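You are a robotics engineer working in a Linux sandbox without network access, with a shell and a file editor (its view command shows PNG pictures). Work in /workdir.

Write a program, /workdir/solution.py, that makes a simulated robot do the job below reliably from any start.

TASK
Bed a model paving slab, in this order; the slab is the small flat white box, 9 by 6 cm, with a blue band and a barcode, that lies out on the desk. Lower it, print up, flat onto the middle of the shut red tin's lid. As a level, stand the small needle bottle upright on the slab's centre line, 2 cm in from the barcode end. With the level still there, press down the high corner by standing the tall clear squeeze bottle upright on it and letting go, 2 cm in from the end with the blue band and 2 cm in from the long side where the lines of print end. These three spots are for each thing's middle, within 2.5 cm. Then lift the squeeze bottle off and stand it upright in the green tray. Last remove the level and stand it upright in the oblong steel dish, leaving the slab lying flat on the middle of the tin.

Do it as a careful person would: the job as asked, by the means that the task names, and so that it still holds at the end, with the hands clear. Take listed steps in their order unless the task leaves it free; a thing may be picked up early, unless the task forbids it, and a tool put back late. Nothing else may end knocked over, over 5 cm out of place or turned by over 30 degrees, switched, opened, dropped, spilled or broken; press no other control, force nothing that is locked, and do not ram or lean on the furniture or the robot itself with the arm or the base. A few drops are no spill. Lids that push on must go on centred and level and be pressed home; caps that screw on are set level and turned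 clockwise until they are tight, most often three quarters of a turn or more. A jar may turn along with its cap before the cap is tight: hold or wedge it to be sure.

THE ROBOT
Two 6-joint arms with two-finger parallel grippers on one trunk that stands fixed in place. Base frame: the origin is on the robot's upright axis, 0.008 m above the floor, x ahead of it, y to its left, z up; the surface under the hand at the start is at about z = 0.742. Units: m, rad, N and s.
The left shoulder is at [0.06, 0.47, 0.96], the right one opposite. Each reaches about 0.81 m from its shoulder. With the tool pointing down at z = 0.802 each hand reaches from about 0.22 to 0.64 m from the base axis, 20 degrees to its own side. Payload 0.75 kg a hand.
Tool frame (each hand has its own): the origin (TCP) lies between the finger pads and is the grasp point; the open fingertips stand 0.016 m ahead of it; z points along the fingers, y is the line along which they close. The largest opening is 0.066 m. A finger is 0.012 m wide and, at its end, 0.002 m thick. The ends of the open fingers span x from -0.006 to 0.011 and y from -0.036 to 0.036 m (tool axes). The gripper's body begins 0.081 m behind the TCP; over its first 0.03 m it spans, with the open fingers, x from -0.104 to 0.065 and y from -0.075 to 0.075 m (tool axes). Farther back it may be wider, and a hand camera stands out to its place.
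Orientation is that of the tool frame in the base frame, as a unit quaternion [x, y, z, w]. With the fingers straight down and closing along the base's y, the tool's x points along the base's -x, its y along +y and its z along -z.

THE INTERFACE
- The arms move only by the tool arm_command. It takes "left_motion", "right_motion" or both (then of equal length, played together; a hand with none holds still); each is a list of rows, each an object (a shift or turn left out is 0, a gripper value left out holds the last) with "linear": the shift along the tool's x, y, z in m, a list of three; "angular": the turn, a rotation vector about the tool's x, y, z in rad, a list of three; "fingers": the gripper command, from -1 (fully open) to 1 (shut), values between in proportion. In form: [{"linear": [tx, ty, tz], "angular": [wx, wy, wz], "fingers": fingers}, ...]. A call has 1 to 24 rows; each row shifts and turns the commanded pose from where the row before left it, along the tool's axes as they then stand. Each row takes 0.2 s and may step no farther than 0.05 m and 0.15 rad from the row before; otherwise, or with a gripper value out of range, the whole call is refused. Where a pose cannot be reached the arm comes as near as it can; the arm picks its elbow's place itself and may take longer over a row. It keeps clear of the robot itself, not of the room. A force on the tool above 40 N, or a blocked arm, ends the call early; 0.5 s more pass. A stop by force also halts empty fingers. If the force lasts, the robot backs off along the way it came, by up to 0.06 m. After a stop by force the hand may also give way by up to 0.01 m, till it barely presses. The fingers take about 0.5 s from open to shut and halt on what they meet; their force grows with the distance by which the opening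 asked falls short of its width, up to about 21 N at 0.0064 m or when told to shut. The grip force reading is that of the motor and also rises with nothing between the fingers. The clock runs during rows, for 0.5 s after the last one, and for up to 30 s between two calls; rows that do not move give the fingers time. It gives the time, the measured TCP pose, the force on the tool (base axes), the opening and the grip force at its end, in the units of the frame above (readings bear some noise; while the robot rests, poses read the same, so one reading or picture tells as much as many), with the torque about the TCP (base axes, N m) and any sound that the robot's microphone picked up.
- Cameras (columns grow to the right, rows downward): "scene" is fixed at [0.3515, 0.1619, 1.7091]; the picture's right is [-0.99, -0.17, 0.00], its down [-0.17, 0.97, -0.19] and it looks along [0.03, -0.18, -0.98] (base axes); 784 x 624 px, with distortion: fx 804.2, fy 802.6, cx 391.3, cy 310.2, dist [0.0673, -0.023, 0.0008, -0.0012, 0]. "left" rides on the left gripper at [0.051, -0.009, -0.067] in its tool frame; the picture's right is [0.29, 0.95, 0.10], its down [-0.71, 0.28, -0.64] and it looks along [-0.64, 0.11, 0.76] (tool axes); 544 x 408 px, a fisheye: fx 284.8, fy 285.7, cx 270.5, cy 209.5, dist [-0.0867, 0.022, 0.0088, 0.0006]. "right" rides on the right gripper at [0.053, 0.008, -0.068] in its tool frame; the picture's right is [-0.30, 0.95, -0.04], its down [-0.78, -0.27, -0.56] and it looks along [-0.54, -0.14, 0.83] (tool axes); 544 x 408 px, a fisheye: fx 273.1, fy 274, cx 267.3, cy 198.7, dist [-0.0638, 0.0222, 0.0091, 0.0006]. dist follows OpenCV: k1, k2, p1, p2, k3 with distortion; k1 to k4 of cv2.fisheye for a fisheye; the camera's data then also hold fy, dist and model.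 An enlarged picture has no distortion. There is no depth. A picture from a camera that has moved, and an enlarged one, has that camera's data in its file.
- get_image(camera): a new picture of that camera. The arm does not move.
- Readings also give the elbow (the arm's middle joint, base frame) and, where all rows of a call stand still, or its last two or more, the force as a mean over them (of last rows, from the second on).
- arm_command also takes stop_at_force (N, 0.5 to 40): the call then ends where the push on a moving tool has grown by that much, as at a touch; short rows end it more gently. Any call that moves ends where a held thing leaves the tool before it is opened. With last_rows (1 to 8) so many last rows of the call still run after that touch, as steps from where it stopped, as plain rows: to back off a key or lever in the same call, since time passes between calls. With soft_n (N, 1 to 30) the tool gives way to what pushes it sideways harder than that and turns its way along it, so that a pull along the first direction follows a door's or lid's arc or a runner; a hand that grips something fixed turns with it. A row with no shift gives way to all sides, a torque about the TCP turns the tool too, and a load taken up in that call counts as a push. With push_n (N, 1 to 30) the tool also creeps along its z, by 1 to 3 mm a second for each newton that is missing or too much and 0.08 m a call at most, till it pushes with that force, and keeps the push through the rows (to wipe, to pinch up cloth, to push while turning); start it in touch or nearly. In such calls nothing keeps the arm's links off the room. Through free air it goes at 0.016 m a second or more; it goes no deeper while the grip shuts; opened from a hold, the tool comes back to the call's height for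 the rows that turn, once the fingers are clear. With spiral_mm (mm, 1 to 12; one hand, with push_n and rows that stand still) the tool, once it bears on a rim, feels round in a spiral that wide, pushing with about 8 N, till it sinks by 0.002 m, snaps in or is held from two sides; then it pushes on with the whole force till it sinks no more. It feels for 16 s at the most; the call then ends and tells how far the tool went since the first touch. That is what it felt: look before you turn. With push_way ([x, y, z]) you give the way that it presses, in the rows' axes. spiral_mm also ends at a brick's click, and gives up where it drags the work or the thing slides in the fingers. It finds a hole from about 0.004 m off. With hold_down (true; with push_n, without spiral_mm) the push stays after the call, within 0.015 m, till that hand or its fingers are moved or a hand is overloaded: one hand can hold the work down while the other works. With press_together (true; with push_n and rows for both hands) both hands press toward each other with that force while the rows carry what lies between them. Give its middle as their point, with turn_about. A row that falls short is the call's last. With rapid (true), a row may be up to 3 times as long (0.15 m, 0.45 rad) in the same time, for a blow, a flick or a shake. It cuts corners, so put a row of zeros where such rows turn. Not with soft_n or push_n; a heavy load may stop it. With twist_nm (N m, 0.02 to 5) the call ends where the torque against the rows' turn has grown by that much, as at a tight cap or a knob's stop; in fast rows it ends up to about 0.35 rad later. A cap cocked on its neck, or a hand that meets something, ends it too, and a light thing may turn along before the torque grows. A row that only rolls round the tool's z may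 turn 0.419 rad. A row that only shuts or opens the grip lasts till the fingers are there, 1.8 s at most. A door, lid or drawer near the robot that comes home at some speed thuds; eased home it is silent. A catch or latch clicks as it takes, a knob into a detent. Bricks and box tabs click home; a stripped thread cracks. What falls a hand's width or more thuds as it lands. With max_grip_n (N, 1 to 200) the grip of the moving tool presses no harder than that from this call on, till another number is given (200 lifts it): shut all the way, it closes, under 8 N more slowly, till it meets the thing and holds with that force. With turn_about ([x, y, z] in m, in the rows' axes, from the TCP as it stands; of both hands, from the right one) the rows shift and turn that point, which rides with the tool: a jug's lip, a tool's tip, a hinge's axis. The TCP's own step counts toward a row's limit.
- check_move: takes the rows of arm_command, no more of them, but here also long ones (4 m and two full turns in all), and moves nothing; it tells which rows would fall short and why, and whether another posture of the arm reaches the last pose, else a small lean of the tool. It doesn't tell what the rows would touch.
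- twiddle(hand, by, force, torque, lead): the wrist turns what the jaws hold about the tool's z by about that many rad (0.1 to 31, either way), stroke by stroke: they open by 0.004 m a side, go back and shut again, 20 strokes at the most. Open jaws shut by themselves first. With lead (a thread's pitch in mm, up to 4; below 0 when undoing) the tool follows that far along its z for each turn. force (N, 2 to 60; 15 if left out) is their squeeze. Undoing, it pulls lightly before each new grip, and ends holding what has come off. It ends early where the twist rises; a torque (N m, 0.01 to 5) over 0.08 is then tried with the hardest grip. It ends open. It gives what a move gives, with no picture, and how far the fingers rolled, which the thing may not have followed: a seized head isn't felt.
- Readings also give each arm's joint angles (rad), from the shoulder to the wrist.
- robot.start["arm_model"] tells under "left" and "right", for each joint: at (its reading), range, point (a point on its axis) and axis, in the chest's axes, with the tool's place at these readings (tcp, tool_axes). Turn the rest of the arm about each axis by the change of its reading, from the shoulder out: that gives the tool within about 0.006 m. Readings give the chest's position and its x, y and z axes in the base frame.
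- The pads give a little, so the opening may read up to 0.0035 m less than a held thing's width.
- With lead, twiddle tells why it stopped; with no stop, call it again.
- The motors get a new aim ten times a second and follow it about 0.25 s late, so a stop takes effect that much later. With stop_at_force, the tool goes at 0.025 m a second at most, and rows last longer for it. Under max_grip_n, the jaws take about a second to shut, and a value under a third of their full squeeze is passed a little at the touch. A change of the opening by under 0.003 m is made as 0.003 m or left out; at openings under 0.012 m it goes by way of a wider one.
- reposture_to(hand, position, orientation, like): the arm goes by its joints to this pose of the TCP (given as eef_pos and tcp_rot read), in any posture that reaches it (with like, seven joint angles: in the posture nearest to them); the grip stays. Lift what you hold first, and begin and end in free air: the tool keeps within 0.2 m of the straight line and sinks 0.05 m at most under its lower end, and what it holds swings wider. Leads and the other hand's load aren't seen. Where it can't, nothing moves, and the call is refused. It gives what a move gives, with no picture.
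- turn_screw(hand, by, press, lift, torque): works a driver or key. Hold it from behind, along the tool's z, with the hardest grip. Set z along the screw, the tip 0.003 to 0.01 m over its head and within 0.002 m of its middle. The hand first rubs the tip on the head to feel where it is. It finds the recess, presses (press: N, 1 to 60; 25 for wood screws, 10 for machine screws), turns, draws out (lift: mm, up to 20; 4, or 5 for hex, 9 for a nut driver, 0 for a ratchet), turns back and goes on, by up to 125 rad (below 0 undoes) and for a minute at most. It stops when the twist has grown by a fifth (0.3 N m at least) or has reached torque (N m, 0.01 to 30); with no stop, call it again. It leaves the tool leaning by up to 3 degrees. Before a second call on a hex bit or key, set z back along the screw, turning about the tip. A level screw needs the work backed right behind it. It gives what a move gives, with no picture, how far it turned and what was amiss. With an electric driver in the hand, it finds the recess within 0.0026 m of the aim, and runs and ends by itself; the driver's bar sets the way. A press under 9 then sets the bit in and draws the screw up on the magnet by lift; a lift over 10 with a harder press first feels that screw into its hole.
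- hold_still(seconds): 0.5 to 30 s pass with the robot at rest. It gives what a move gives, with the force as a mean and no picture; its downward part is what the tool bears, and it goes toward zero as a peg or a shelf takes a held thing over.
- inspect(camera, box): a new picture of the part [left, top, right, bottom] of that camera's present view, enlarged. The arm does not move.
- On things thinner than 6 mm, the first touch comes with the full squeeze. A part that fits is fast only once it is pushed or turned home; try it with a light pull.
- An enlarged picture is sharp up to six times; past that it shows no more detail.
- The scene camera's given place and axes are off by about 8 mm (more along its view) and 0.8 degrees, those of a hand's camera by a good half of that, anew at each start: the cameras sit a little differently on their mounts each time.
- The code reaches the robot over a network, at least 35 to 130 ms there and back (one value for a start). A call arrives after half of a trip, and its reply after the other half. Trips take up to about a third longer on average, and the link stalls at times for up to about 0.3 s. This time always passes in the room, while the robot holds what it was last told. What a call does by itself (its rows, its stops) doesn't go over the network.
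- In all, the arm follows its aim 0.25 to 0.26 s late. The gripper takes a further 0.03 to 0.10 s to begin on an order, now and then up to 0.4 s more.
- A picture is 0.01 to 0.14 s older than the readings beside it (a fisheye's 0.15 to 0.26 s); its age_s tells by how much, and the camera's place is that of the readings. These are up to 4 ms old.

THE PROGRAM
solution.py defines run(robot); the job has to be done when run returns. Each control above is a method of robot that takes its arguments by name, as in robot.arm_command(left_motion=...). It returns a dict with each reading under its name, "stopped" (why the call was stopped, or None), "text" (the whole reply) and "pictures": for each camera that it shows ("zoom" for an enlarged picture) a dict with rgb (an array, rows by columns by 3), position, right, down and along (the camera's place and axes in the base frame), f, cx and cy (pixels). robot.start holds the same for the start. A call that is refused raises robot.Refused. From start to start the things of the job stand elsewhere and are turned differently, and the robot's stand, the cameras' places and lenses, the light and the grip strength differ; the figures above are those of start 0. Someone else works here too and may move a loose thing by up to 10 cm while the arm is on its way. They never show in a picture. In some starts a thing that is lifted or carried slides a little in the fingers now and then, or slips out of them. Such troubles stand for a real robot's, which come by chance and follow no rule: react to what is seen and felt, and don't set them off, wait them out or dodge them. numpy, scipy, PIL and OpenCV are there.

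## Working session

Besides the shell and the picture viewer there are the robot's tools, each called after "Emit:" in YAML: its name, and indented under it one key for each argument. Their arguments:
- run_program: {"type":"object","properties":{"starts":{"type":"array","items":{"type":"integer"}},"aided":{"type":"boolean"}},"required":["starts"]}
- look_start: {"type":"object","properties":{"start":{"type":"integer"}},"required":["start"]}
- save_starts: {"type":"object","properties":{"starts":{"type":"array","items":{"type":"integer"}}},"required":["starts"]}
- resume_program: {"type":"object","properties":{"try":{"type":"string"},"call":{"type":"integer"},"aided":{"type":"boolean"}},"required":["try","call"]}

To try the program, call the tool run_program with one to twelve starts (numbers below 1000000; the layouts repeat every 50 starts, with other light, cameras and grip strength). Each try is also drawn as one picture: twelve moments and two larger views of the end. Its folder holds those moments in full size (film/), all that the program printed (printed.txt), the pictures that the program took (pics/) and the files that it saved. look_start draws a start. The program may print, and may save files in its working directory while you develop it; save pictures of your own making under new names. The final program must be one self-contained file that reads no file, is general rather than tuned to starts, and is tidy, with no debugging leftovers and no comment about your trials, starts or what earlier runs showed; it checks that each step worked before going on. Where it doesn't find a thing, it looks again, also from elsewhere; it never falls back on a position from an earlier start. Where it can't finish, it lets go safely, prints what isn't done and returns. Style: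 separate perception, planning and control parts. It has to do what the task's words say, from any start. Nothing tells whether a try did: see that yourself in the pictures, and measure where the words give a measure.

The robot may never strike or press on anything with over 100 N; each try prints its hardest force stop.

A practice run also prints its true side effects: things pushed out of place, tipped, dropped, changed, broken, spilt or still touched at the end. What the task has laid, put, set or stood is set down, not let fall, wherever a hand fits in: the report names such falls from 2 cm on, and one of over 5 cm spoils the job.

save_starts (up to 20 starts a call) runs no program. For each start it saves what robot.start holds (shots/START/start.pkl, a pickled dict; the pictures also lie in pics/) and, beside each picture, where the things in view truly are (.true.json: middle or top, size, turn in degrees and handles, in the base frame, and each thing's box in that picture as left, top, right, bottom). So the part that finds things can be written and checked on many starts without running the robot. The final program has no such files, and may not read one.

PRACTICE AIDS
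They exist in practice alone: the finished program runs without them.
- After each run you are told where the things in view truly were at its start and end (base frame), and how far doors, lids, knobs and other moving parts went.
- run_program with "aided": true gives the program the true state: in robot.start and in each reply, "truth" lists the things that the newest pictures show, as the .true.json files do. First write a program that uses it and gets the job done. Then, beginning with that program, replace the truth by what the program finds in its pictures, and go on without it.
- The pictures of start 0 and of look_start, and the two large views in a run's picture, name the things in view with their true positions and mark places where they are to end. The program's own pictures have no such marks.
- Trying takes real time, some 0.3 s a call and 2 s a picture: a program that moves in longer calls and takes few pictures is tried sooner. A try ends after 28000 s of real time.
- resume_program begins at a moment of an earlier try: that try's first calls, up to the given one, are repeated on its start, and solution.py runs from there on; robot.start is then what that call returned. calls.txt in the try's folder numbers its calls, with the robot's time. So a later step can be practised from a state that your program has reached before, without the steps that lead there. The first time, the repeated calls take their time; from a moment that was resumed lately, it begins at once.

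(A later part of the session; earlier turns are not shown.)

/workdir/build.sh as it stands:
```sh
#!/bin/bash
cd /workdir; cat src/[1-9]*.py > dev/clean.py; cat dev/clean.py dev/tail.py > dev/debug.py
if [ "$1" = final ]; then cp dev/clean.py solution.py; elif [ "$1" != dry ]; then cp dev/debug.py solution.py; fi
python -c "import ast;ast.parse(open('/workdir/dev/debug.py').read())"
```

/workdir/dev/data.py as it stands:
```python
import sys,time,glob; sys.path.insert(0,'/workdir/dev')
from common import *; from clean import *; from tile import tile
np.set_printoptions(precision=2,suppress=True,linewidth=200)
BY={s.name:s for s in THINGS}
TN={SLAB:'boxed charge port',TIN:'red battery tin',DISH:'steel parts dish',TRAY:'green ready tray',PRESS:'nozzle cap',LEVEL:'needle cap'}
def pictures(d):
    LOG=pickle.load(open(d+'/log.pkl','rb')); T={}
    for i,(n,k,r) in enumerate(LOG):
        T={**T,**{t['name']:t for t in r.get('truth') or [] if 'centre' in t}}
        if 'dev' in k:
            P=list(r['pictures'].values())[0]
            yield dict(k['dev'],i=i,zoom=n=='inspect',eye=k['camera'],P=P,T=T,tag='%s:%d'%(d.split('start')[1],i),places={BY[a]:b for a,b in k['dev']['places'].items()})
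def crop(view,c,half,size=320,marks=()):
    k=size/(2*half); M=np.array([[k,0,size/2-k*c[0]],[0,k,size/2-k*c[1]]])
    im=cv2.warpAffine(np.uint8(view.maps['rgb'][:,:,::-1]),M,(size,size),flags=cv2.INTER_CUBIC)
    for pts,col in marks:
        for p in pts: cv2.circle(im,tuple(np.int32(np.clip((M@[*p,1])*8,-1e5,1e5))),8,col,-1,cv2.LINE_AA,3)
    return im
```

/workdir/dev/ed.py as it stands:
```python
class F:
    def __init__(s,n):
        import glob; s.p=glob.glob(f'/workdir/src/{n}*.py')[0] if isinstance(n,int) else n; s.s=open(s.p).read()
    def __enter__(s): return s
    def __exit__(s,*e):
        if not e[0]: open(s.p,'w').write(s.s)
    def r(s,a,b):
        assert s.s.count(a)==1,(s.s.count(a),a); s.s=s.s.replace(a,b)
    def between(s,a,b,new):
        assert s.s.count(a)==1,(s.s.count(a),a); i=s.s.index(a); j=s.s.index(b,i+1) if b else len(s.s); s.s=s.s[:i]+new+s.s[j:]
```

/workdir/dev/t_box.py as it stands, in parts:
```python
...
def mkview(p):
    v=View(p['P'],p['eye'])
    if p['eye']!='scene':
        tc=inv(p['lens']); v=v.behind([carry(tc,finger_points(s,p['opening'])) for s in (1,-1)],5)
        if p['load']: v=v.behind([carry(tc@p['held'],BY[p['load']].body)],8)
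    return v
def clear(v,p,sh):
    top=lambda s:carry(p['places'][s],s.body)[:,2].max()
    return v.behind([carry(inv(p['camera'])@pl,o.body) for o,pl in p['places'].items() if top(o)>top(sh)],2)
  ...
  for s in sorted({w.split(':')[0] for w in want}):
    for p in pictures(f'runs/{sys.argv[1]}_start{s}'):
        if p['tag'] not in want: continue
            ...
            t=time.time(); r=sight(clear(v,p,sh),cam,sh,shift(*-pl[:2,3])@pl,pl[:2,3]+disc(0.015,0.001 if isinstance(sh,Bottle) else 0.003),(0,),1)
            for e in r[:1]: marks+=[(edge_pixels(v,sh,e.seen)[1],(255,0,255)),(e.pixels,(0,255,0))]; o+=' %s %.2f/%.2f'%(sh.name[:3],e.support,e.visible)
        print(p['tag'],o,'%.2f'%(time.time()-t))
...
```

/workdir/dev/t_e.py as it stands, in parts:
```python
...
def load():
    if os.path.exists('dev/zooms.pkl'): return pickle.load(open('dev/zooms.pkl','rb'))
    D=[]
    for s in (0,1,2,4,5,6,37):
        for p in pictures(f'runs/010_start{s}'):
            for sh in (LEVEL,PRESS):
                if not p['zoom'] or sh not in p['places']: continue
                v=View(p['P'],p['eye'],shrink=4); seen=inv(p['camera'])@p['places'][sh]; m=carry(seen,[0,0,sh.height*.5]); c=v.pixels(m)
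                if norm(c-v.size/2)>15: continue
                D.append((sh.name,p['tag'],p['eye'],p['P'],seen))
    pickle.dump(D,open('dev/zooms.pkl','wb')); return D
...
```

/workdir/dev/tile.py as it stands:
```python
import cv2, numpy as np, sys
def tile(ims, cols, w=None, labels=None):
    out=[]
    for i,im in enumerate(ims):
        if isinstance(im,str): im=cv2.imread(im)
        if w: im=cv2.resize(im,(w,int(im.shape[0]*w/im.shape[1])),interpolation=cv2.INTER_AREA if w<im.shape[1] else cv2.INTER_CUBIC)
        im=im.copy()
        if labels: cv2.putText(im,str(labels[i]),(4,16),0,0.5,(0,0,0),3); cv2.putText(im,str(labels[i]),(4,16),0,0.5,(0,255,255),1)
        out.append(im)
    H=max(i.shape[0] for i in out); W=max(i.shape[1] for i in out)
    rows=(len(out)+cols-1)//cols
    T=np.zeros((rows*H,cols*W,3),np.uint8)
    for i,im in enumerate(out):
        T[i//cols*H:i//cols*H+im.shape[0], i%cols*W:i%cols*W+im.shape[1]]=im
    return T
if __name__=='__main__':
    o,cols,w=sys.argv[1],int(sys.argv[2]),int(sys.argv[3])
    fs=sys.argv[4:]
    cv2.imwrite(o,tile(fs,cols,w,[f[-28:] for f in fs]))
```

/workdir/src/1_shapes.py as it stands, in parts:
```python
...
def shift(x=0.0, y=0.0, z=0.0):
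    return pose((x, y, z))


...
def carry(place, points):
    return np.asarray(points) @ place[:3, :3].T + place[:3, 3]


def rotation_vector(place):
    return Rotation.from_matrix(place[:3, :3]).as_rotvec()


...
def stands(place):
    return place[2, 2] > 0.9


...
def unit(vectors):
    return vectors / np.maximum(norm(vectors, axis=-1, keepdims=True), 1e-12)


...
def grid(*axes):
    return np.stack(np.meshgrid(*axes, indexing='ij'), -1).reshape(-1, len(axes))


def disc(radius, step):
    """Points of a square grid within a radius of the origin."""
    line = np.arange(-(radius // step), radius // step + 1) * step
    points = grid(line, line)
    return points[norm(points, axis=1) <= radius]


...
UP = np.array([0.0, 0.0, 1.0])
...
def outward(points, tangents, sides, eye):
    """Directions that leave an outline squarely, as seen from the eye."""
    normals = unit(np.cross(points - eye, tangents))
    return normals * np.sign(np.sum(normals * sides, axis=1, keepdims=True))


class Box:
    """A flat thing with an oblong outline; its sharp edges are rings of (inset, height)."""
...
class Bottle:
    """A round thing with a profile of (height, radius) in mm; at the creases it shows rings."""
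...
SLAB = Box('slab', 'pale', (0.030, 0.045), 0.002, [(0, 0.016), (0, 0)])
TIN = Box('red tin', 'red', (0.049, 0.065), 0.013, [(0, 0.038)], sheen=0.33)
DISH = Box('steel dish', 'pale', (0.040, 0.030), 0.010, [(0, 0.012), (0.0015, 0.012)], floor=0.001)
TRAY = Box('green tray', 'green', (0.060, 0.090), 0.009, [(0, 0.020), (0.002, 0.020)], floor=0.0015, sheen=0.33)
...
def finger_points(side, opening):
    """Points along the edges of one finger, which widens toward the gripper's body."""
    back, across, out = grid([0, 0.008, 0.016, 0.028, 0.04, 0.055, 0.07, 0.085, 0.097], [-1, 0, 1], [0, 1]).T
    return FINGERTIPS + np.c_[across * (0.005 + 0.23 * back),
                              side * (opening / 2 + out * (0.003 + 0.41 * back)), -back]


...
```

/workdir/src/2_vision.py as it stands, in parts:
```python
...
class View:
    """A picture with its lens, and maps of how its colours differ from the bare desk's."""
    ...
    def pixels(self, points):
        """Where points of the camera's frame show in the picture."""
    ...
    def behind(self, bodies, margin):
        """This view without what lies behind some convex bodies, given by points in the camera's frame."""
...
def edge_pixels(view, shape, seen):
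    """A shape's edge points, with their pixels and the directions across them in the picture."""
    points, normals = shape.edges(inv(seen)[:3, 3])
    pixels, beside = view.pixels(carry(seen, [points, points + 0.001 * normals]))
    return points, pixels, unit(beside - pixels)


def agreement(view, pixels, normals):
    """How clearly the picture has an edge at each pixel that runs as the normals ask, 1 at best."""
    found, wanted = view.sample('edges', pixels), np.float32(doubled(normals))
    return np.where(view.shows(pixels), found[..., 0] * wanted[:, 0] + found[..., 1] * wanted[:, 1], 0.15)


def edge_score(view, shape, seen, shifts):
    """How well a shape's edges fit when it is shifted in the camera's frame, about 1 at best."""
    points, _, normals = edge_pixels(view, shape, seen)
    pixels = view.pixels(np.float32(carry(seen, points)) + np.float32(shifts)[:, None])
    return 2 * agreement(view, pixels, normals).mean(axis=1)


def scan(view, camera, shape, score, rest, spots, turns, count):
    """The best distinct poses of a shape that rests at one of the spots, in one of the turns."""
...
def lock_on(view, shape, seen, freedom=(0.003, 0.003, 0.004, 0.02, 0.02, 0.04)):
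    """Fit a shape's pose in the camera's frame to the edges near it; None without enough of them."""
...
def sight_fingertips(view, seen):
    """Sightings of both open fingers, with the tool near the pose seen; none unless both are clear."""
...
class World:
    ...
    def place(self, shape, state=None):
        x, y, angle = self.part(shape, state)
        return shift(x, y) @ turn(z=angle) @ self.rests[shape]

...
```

View /workdir/view/a.png

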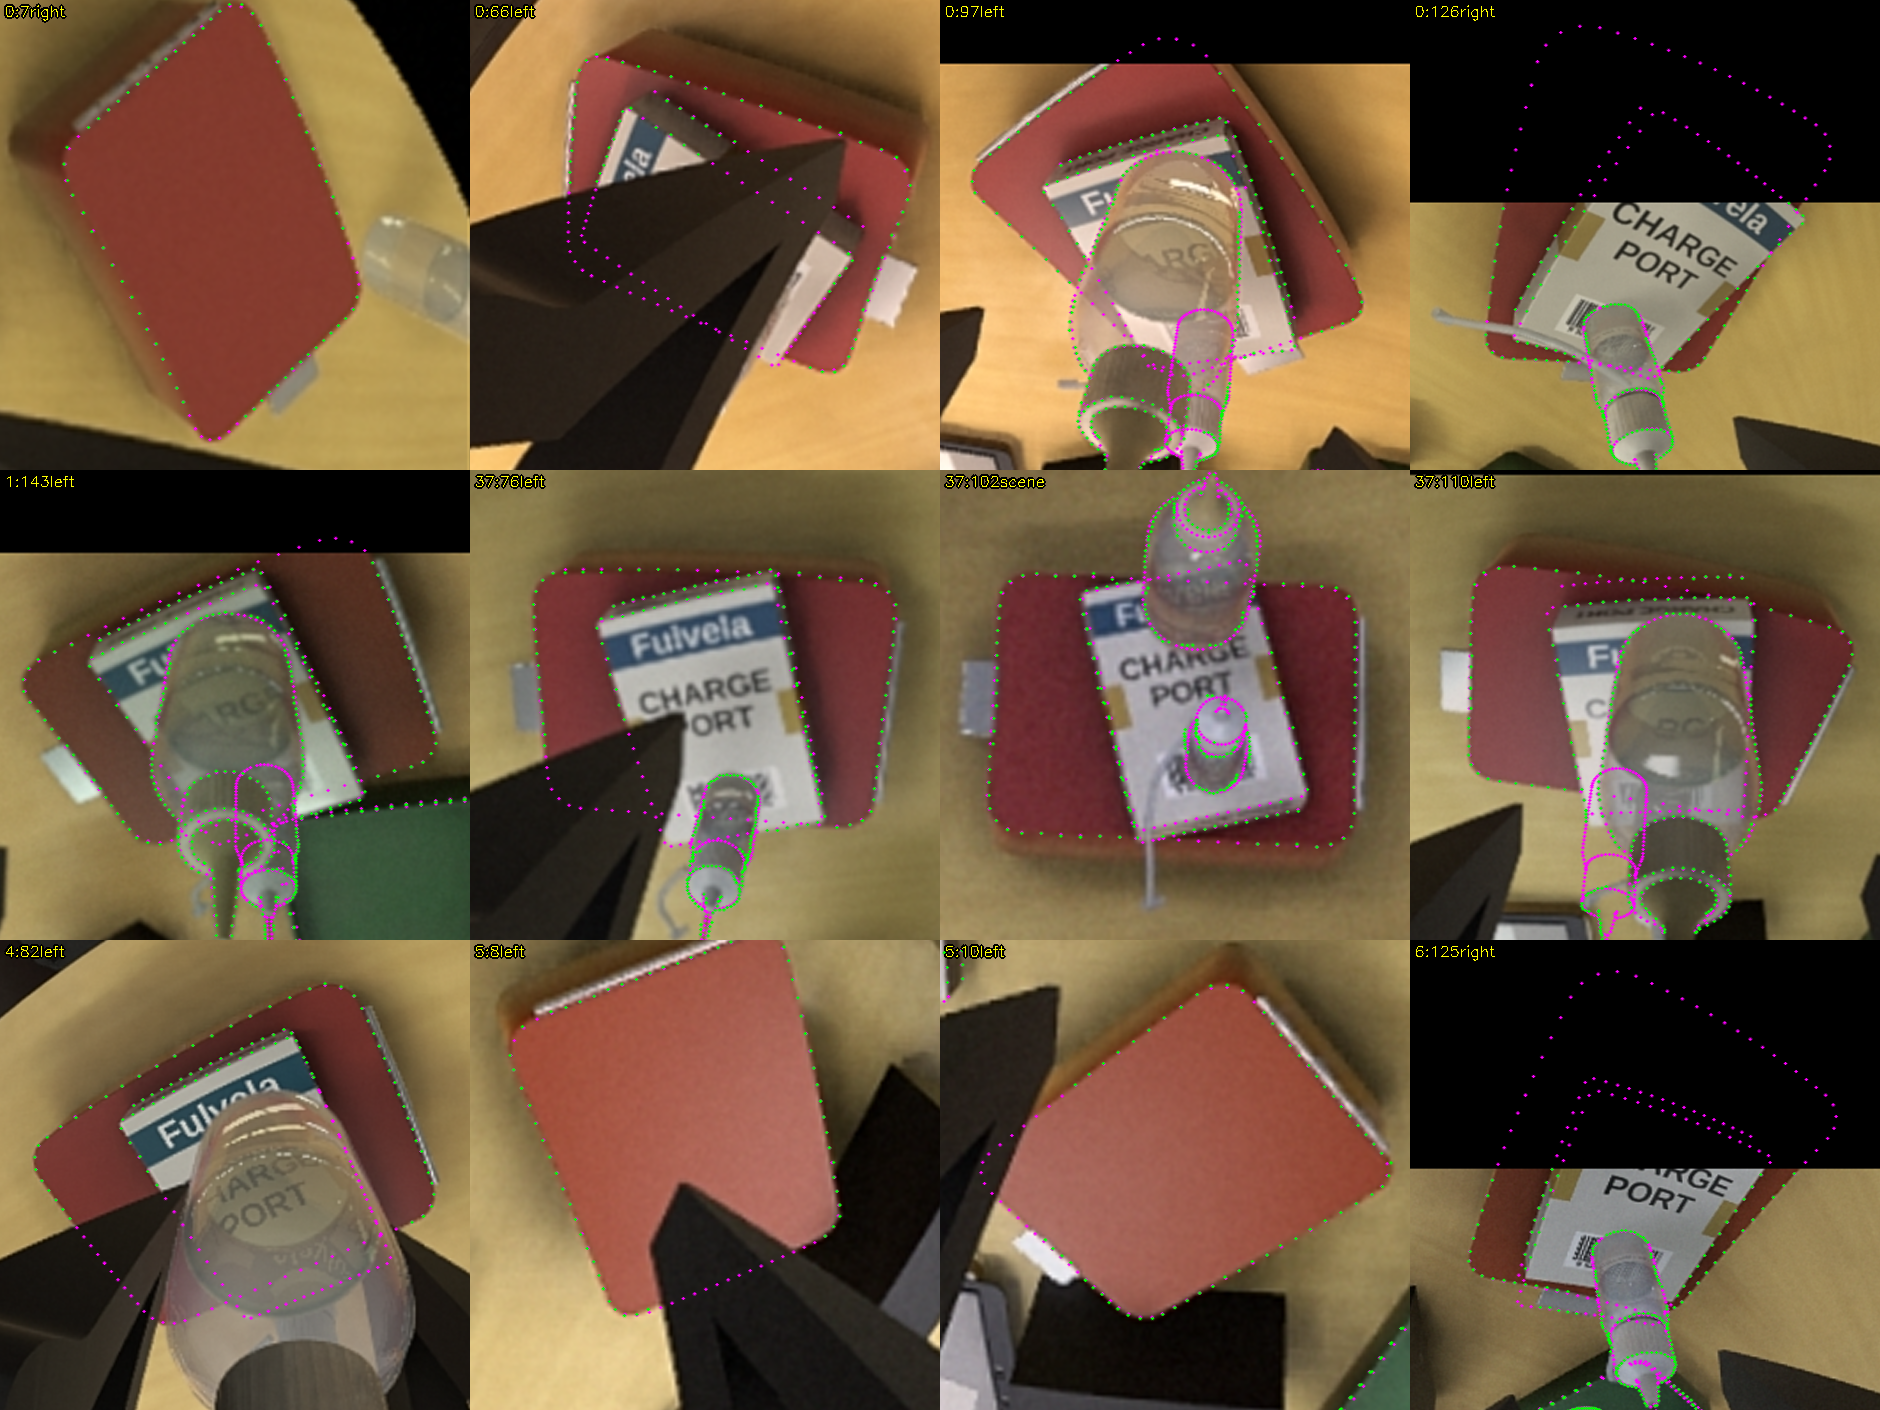

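```bash
cd /workdir && export OMP_NUM_THREADS=1 && PYTHONPATH=dev python - <<'E'
from ed import F
with F(1) as f:
    f.r("corner, rings, floor=None, sheen=1.0):","corner, rings, stripes=(), floor=None, sheen=1.0):")
    f.r('''its sharp edges are rings of (inset, height)."""''','''its sharp edges are rings of (inset, height) and stripes at some y."""''')
    f.r('''        self.body = self.hull =''','''        self.stripes = grid(np.linspace(-0.9, 0.9, 10) * half[0], stripes, [self.height])
        self.body = self.hull =''')
    f.r('''        return points, outward(points, np.cross(UP, sides), sides, eye)
''','''        points, sides = np.r_[points, self.stripes], np.r_[sides, unit(self.stripes * [0, 1, 0])]
        return points, outward(points, np.cross(UP, sides), sides, eye)
''')
    f.r("[(0, 0.016), (0, 0)])","[(0, 0.016), (0, 0)], stripes=(0.026, 0.040))")
with F(2) as f:
    f.between("def sight(view","def sight_fingertips",'''def resolution(view, seen):
    """Pixels to the metre at a pose in the camera's frame."""
    return view.focal[0] / norm(seen[:3, 3])


def sight(view, camera, shape, place, radius=0.014):
    """The best sighting of a thing near a place, or None."""
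    turns = (0,) if isinstance(shape, Bottle) and stands(place) else np.radians(np.arange(-6, 7, 2))
    spots = place[:2, 3] + disc(radius, min(1.8 / resolution(view, inv(camera) @ place), 0.002))
    found = [lock_on(view, shape, inv(camera) @ each)
             for each in scan(view, camera, shape, edge_score, shift(*-place[:2, 3]) @ place, spots, turns, 2, 0.003)]
    return max((each for each in found if each and each.visible > 0.3), key=lambda each: each.strength, default=None)


''')
    f.r("spots, turns, count):","spots, turns, count, apart):")
    f.r("> 0.02 for other","> apart for other")
    f.r("0.0003 * view.focal[0] / norm(seen[:3, 3])","0.0003 * resolution(view, seen)")
E
./build.sh dry
cat > dev/t_bfit.py <<'E'
from t_box import *
sh=eval(sys.argv[1]); V=[]
for s in (0,1,2,4,5,6,37):
    n=0
    for p in pictures(f'runs/010_start{s}'):
        if sh not in p['places'] or (p['zoom'] and p['eye']!='scene'): continue
        seen=inv(p['camera'])@p['places'][sh]
        if p['P']['f']/norm(seen[:3,3])<1100 or seen[2,3]<0: continue
        v=View(p['P'],'scene',shrink=2) if p['zoom'] else mkview(p)
        v=clear(v,p,sh); e=sight(v,p['camera'],sh,p['places'][sh])
        if e and e.visible>0.65 and e.support>0.7 and n<4:
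            v.maps={k:v.maps[k] for k in ('edges','hidden','rgb')}; V.append([v,e.seen,seen,p['tag']]); n+=1
P={SLAB:[30,45,2,16,26,40],TIN:[49,65,13,38],DISH:[40,30,10,12,1.5],TRAY:[60,90,9,20,2]}[sh]; P=np.array(P,float)
def B(p):
    p=p/1e3; return Box('x','',p[:2],p[2],[(0,p[3])]+{SLAB:[(0,0)],TIN:[]}.get(sh,[(p[-1],p[3])]),stripes=p[4:] if sh is SLAB else ())
def total(p):
    b=B(p); return np.mean([agreement(v,*edge_pixels(v,b,s)[1:]).mean() for v,s,*_ in V])
for it in range(5):
    best=total(P)
    for i in range(len(P)):
        if i==3: continue
        for st in (2,1,0.4,0.2,0.1):
            for sg in (1,-1):
                p=P.copy(); p[i]+=sg*st; t=total(p)
                if t>best+3e-4 and p.min()>0: best,P=t,p; break
    E=[lock_on(e[0],B(P),e[1]) for e in V]
    for e,x in zip(V,E): e[1]=x.seen
print(sh.name,len(V),round(best,3),P.round(1).tolist(),'dist',np.percentile([norm(e[1][:3,3])/norm(e[2][:3,3]) for e in V],[25,50,75]).round(3).tolist(),'support',np.percentile([x.support for x in E],[0,50]).round(2).tolist())
ims=[]
for v,s,_,tag in sorted(V,key=lambda e:-resolution(e[0],e[1]))[:12:3]:
    m=carry(s,[0,0,sh.height]); ims.append(crop(v,v.pixels(m),1.2*max(sh.half)*v.focal[0]/norm(m),400,[(edge_pixels(v,B(P),s)[1],(255,0,255))]))
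cv2.imwrite(f'view/{sys.argv[1]}.png',tile(ims,4))
E
(for s in SLAB TIN; do python dev/t_bfit.py $s; done & for s in DISH TRAY; do python dev/t_bfit.py $s; done; wait); python dev/tile.py view/a.png 1 1600 view/{SLAB,DISH,TRAY}.png
```

```text
steel dish 15 0.734 [40.0, 30.0, 10.8, 12.0, 0.1] dist [1.007, 1.011, 1.019] support [0.94, 0.97]
slab 28 0.781 [30.1, 45.0, 3.6, 16.0, 26.8, 39.4] dist [0.999, 1.002, 1.003] support [0.88, 0.98]
green tray 7 0.624 [60.0, 90.0, 9.0, 20.0, 2.0] dist [0.997, 0.999, 1.003] support [0.87, 0.99]
red tin 21 0.695 [49.0, 65.0, 11.6, 38.0] dist [0.996, 0.998, 1.001] support [0.82, 0.97]
```

View /workdir/view/a.png

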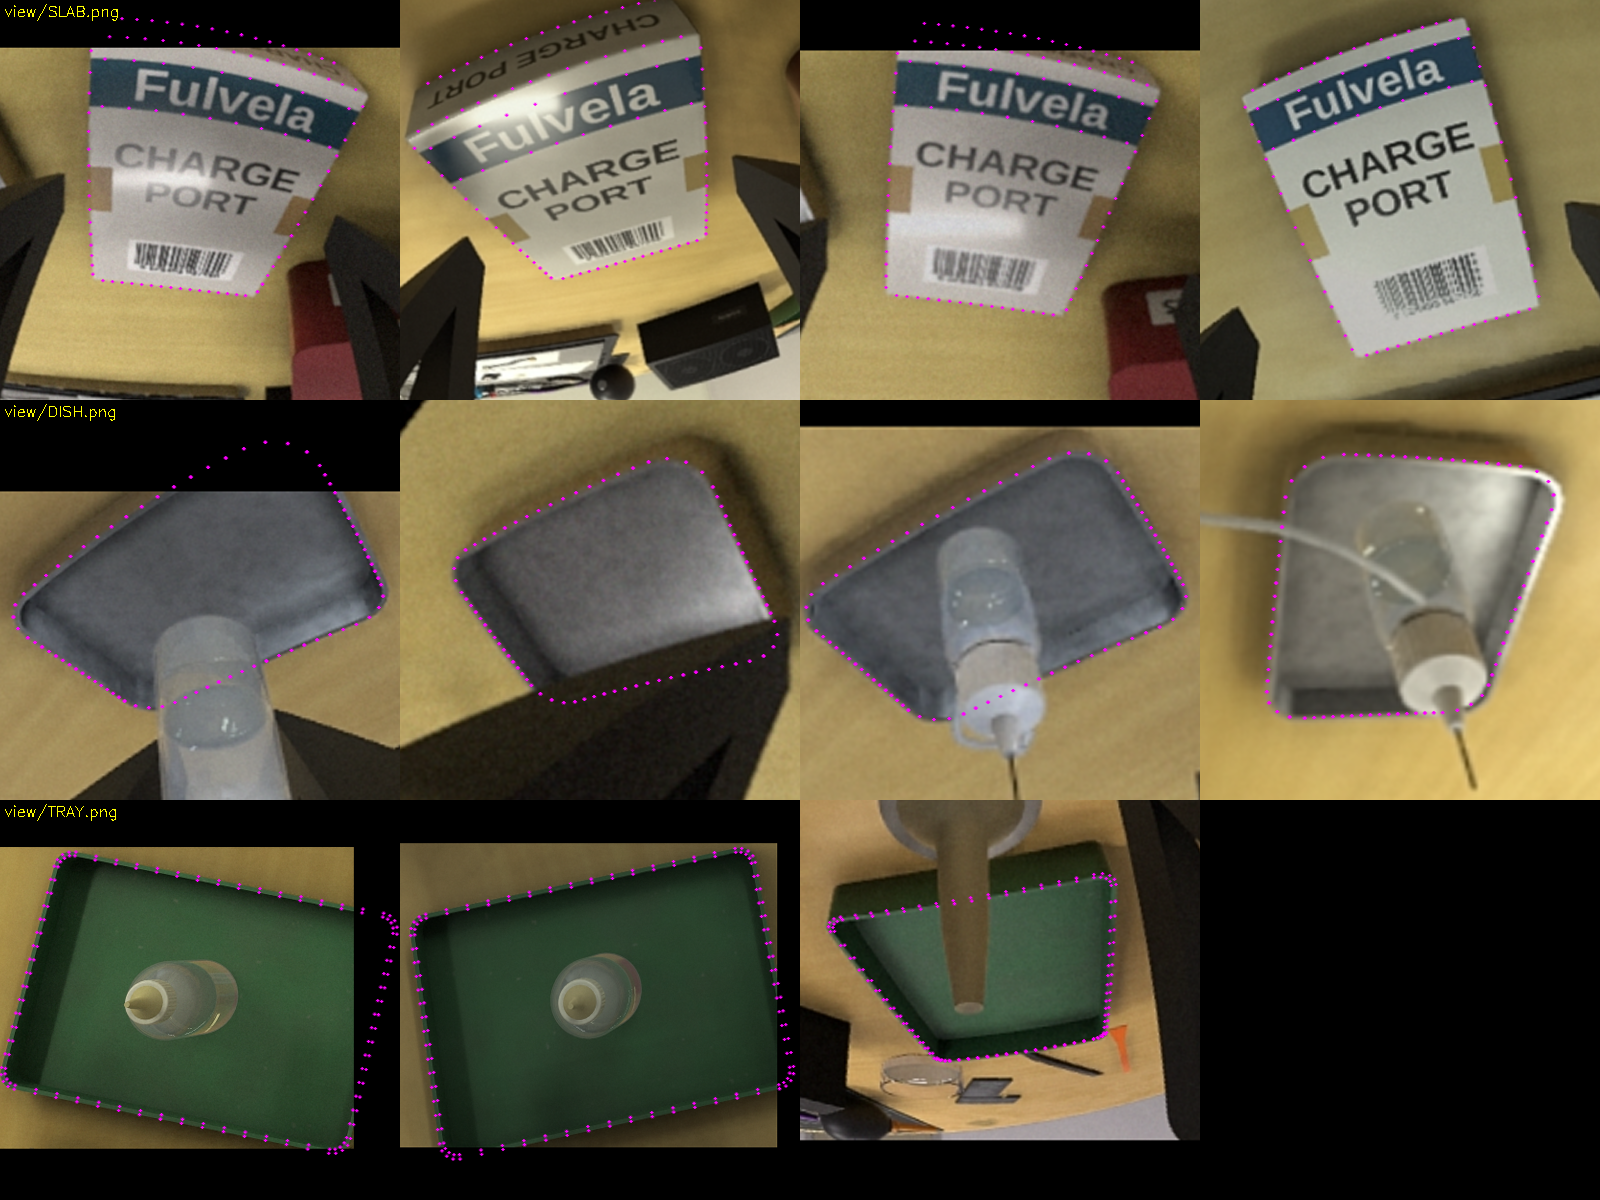

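```bash
cd /workdir && export OMP_NUM_THREADS=1 && PYTHONPATH=dev python - <<'E'
from ed import F
with F(1) as f:
    f.between('class Box:','        straight, bent','''class Box:
    """A flat thing with an oblong rim; its sharp edges are rings at some heights and stripes at some y."""

    def __init__(self, name, colour, half, corner, rings, stripes=(), floor=None, sheen=1.0):
        self.name, self.colour, self.contrast = name, colour, 0.45
        self.half, self.corner, self.rings = np.array(half), corner, rings
        self.width, self.height, self.grip_height = 2 * min(half), max(rings), max(rings) / 2
        self.floor = floor or self.height  # where things stand on or in it
        self.blur = 0.0008 if floor else 0.0003  # either edge of a thin wall may be the one that shows
        self.sheen = sheen  # a side that is seen at a smaller sine than this takes on the desk's colour
''')
    f.between("        points, sides = np.concatenate([np.array","        return points, outward(points, np.cross(UP, sides)",'''        shown = [facing | (z == self.height) for z in self.rings]
        points = np.concatenate([self.rim[part] + z * UP for part, z in zip(shown, self.rings)] + [self.stripes])
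        sides = np.concatenate([self.sides[part] for part in shown] + [unit(self.stripes * [0, 1, 0])])
''')
    f.between("SLAB = Box(","LEVEL = Bottle(",'''SLAB = Box('slab', 'pale', (0.030, 0.045), 0.003, [0, 0.016], stripes=(0.0268, 0.0394))
TIN = Box('red tin', 'red', (0.049, 0.065), 0.0116, [0.038], sheen=0.33)
DISH = Box('steel dish', 'pale', (0.0396, 0.0296), 0.0105, [0.012], floor=0.001)
TRAY = Box('green tray', 'green', (0.0596, 0.0896), 0.009, [0.020], floor=0.0015, sheen=0.33)
''')
    f.r("self.name, self.colour, self.contrast = name, 'pale', 0.22","self.name, self.colour, self.contrast, self.blur = name, 'pale', 0.22, 0.0003")
    f.r("    colour, contrast = 'dark', 0.6","    colour, contrast, blur = 'dark', 0.6, 0.0003")
with F(2) as f:
    f.r("0.0003 * resolution(view, seen)","shape.blur * resolution(view, seen)")
E
./build.sh dry
cat > dev/t_held.py <<'E'
from t_box import *
ims=[];L=[]
for s in sys.argv[2:]:
    fix=None; k=0
    for p in pictures(f'runs/{sys.argv[1]}_start{s}'):
        if p['zoom'] or p['eye']=='scene': continue
        v=View(p['P'],p['eye']); tc=inv(p['lens'])
        if not p['load'] and p['opening']>0.065 and k<2:
            r=sight_fingertips(v,tc); k+=1
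            print(p['tag'],'tips',[(round(float(e.strength),2),((e.seen-tc)@[*e.points.mean(0),1]*1e3)[:3].round(1).tolist()) for e in r])
        if not p['load']: continue
        sh=BY[p['load']]; v=v.behind([carry(tc,finger_points(s,p['opening'])) for s in (1,-1)],3)
        seen=tc@p['held']; S=disc(0.012,0.0006)@np.eye(3)[:2]; b=S[edge_score(v,sh,seen,S).argmax()]
        e=lock_on(v,sh,shift(*b)@seen,(0.003,0.003,0.003,0.05,0.05,0.05))
        d=inv(seen)@e.seen; print(p['tag'],sh.name[:3],'%.2f/%.2f'%(e.support,e.visible),(p['lens']@e.seen-p['held'])[:3,3]*1e3,np.degrees(p['held'][:3,:3]@rotation_vector(d)))
        ims.append(crop(v,v.size/2,220,375,[(edge_pixels(v,sh,e.seen)[1],(255,0,255)),(e.pixels,(0,255,0))])); L.append(p['tag']+p['eye'])
cv2.imwrite('view/a.png',tile(ims[:15],5,None,L))
E
python dev/t_held.py 010 0 37 1
```

```text
0:7 tips [(1.0, [-1.5, 0.3, 0.2]), (1.0, [-5.6, 1.9, -0.5])]
0:9 tips [(0.88, [1.9, 3.8, 0.2]), (0.84, [-0.9, 4.7, 1.4])]
0:23 sla 0.98/0.88 [0.26 0.36 0.59] [-0.27 -0.7  -0.47]
0:48 nee 0.85/0.56 [ 0.45 -0.12 -1.07] [-0.1   0.8   0.19]
0:78 squ 0.74/0.64 [-0.83 -0.98 -0.54] [ 0.32 -0.68  0.36]
0:106 squ 0.83/0.74 [ 2.99 -0.86  0.23] [0.17 0.19 0.28]
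0:135 nee 0.64/0.46 [ 0.02 -2.37 -3.01] [ 0.17  0.1  -0.45]
37:7 tips [(1.0, [-5.6, 2.5, 0.5]), (1.0, [-4.0, 1.7, 1.1])]
37:9 tips [(1.0, [-0.7, -0.7, 0.3]), (0.84, [0.8, -0.6, -1.1])]
37:33 sla 0.99/0.85 [-0.95  0.33  0.18] [-0.06 -1.5  -0.26]
37:59 nee 0.78/0.35 [0.43 0.07 0.19] [-0.59  0.05  0.25]
37:92 squ 0.76/0.70 [-0.1  -0.25  0.68] [-0.07 -0.23  0.88]
37:119 squ 0.87/0.77 [ 1.67 -0.12 -2.15] [0.14 0.33 0.45]
1:7 tips [(1.0, [2.7, -1.6, 0.5]), (1.0, [0.7, -1.4, 0.3])]
1:9 tips [(1.0, [2.0, 1.8, 0.2]), (0.96, [1.6, 1.7, -0.4])]
1:23 sla 0.99/0.87 [-0.56  1.35  0.6 ] [-0.29 -0.55  0.18]
1:50 sla 1.00/0.79 [-0.87  1.02 -0.03] [ 0.56 -0.71  0.19]
1:75 nee 0.70/0.42 [0.08 0.61 0.79] [0.59 0.25 0.51]
1:101 nee 0.80/0.43 [-0.33  1.19  0.38] [-0.02 -0.59  0.48]
1:128 squ 0.68/0.52 [ 0.04  1.55 -1.49] [-0.32 -0.71  0.47]
1:156 squ 0.78/0.67 [0.17 0.95 0.04] [-0.85 -0.03 -1.39]
1:184 nee 0.86/0.35 [-1.39  0.41  0.1 ] [0.52 1.03 0.44]
1:211 nee 0.70/0.38 [0.12 1.52 0.94] [-0.34  0.87 -1.93]
```

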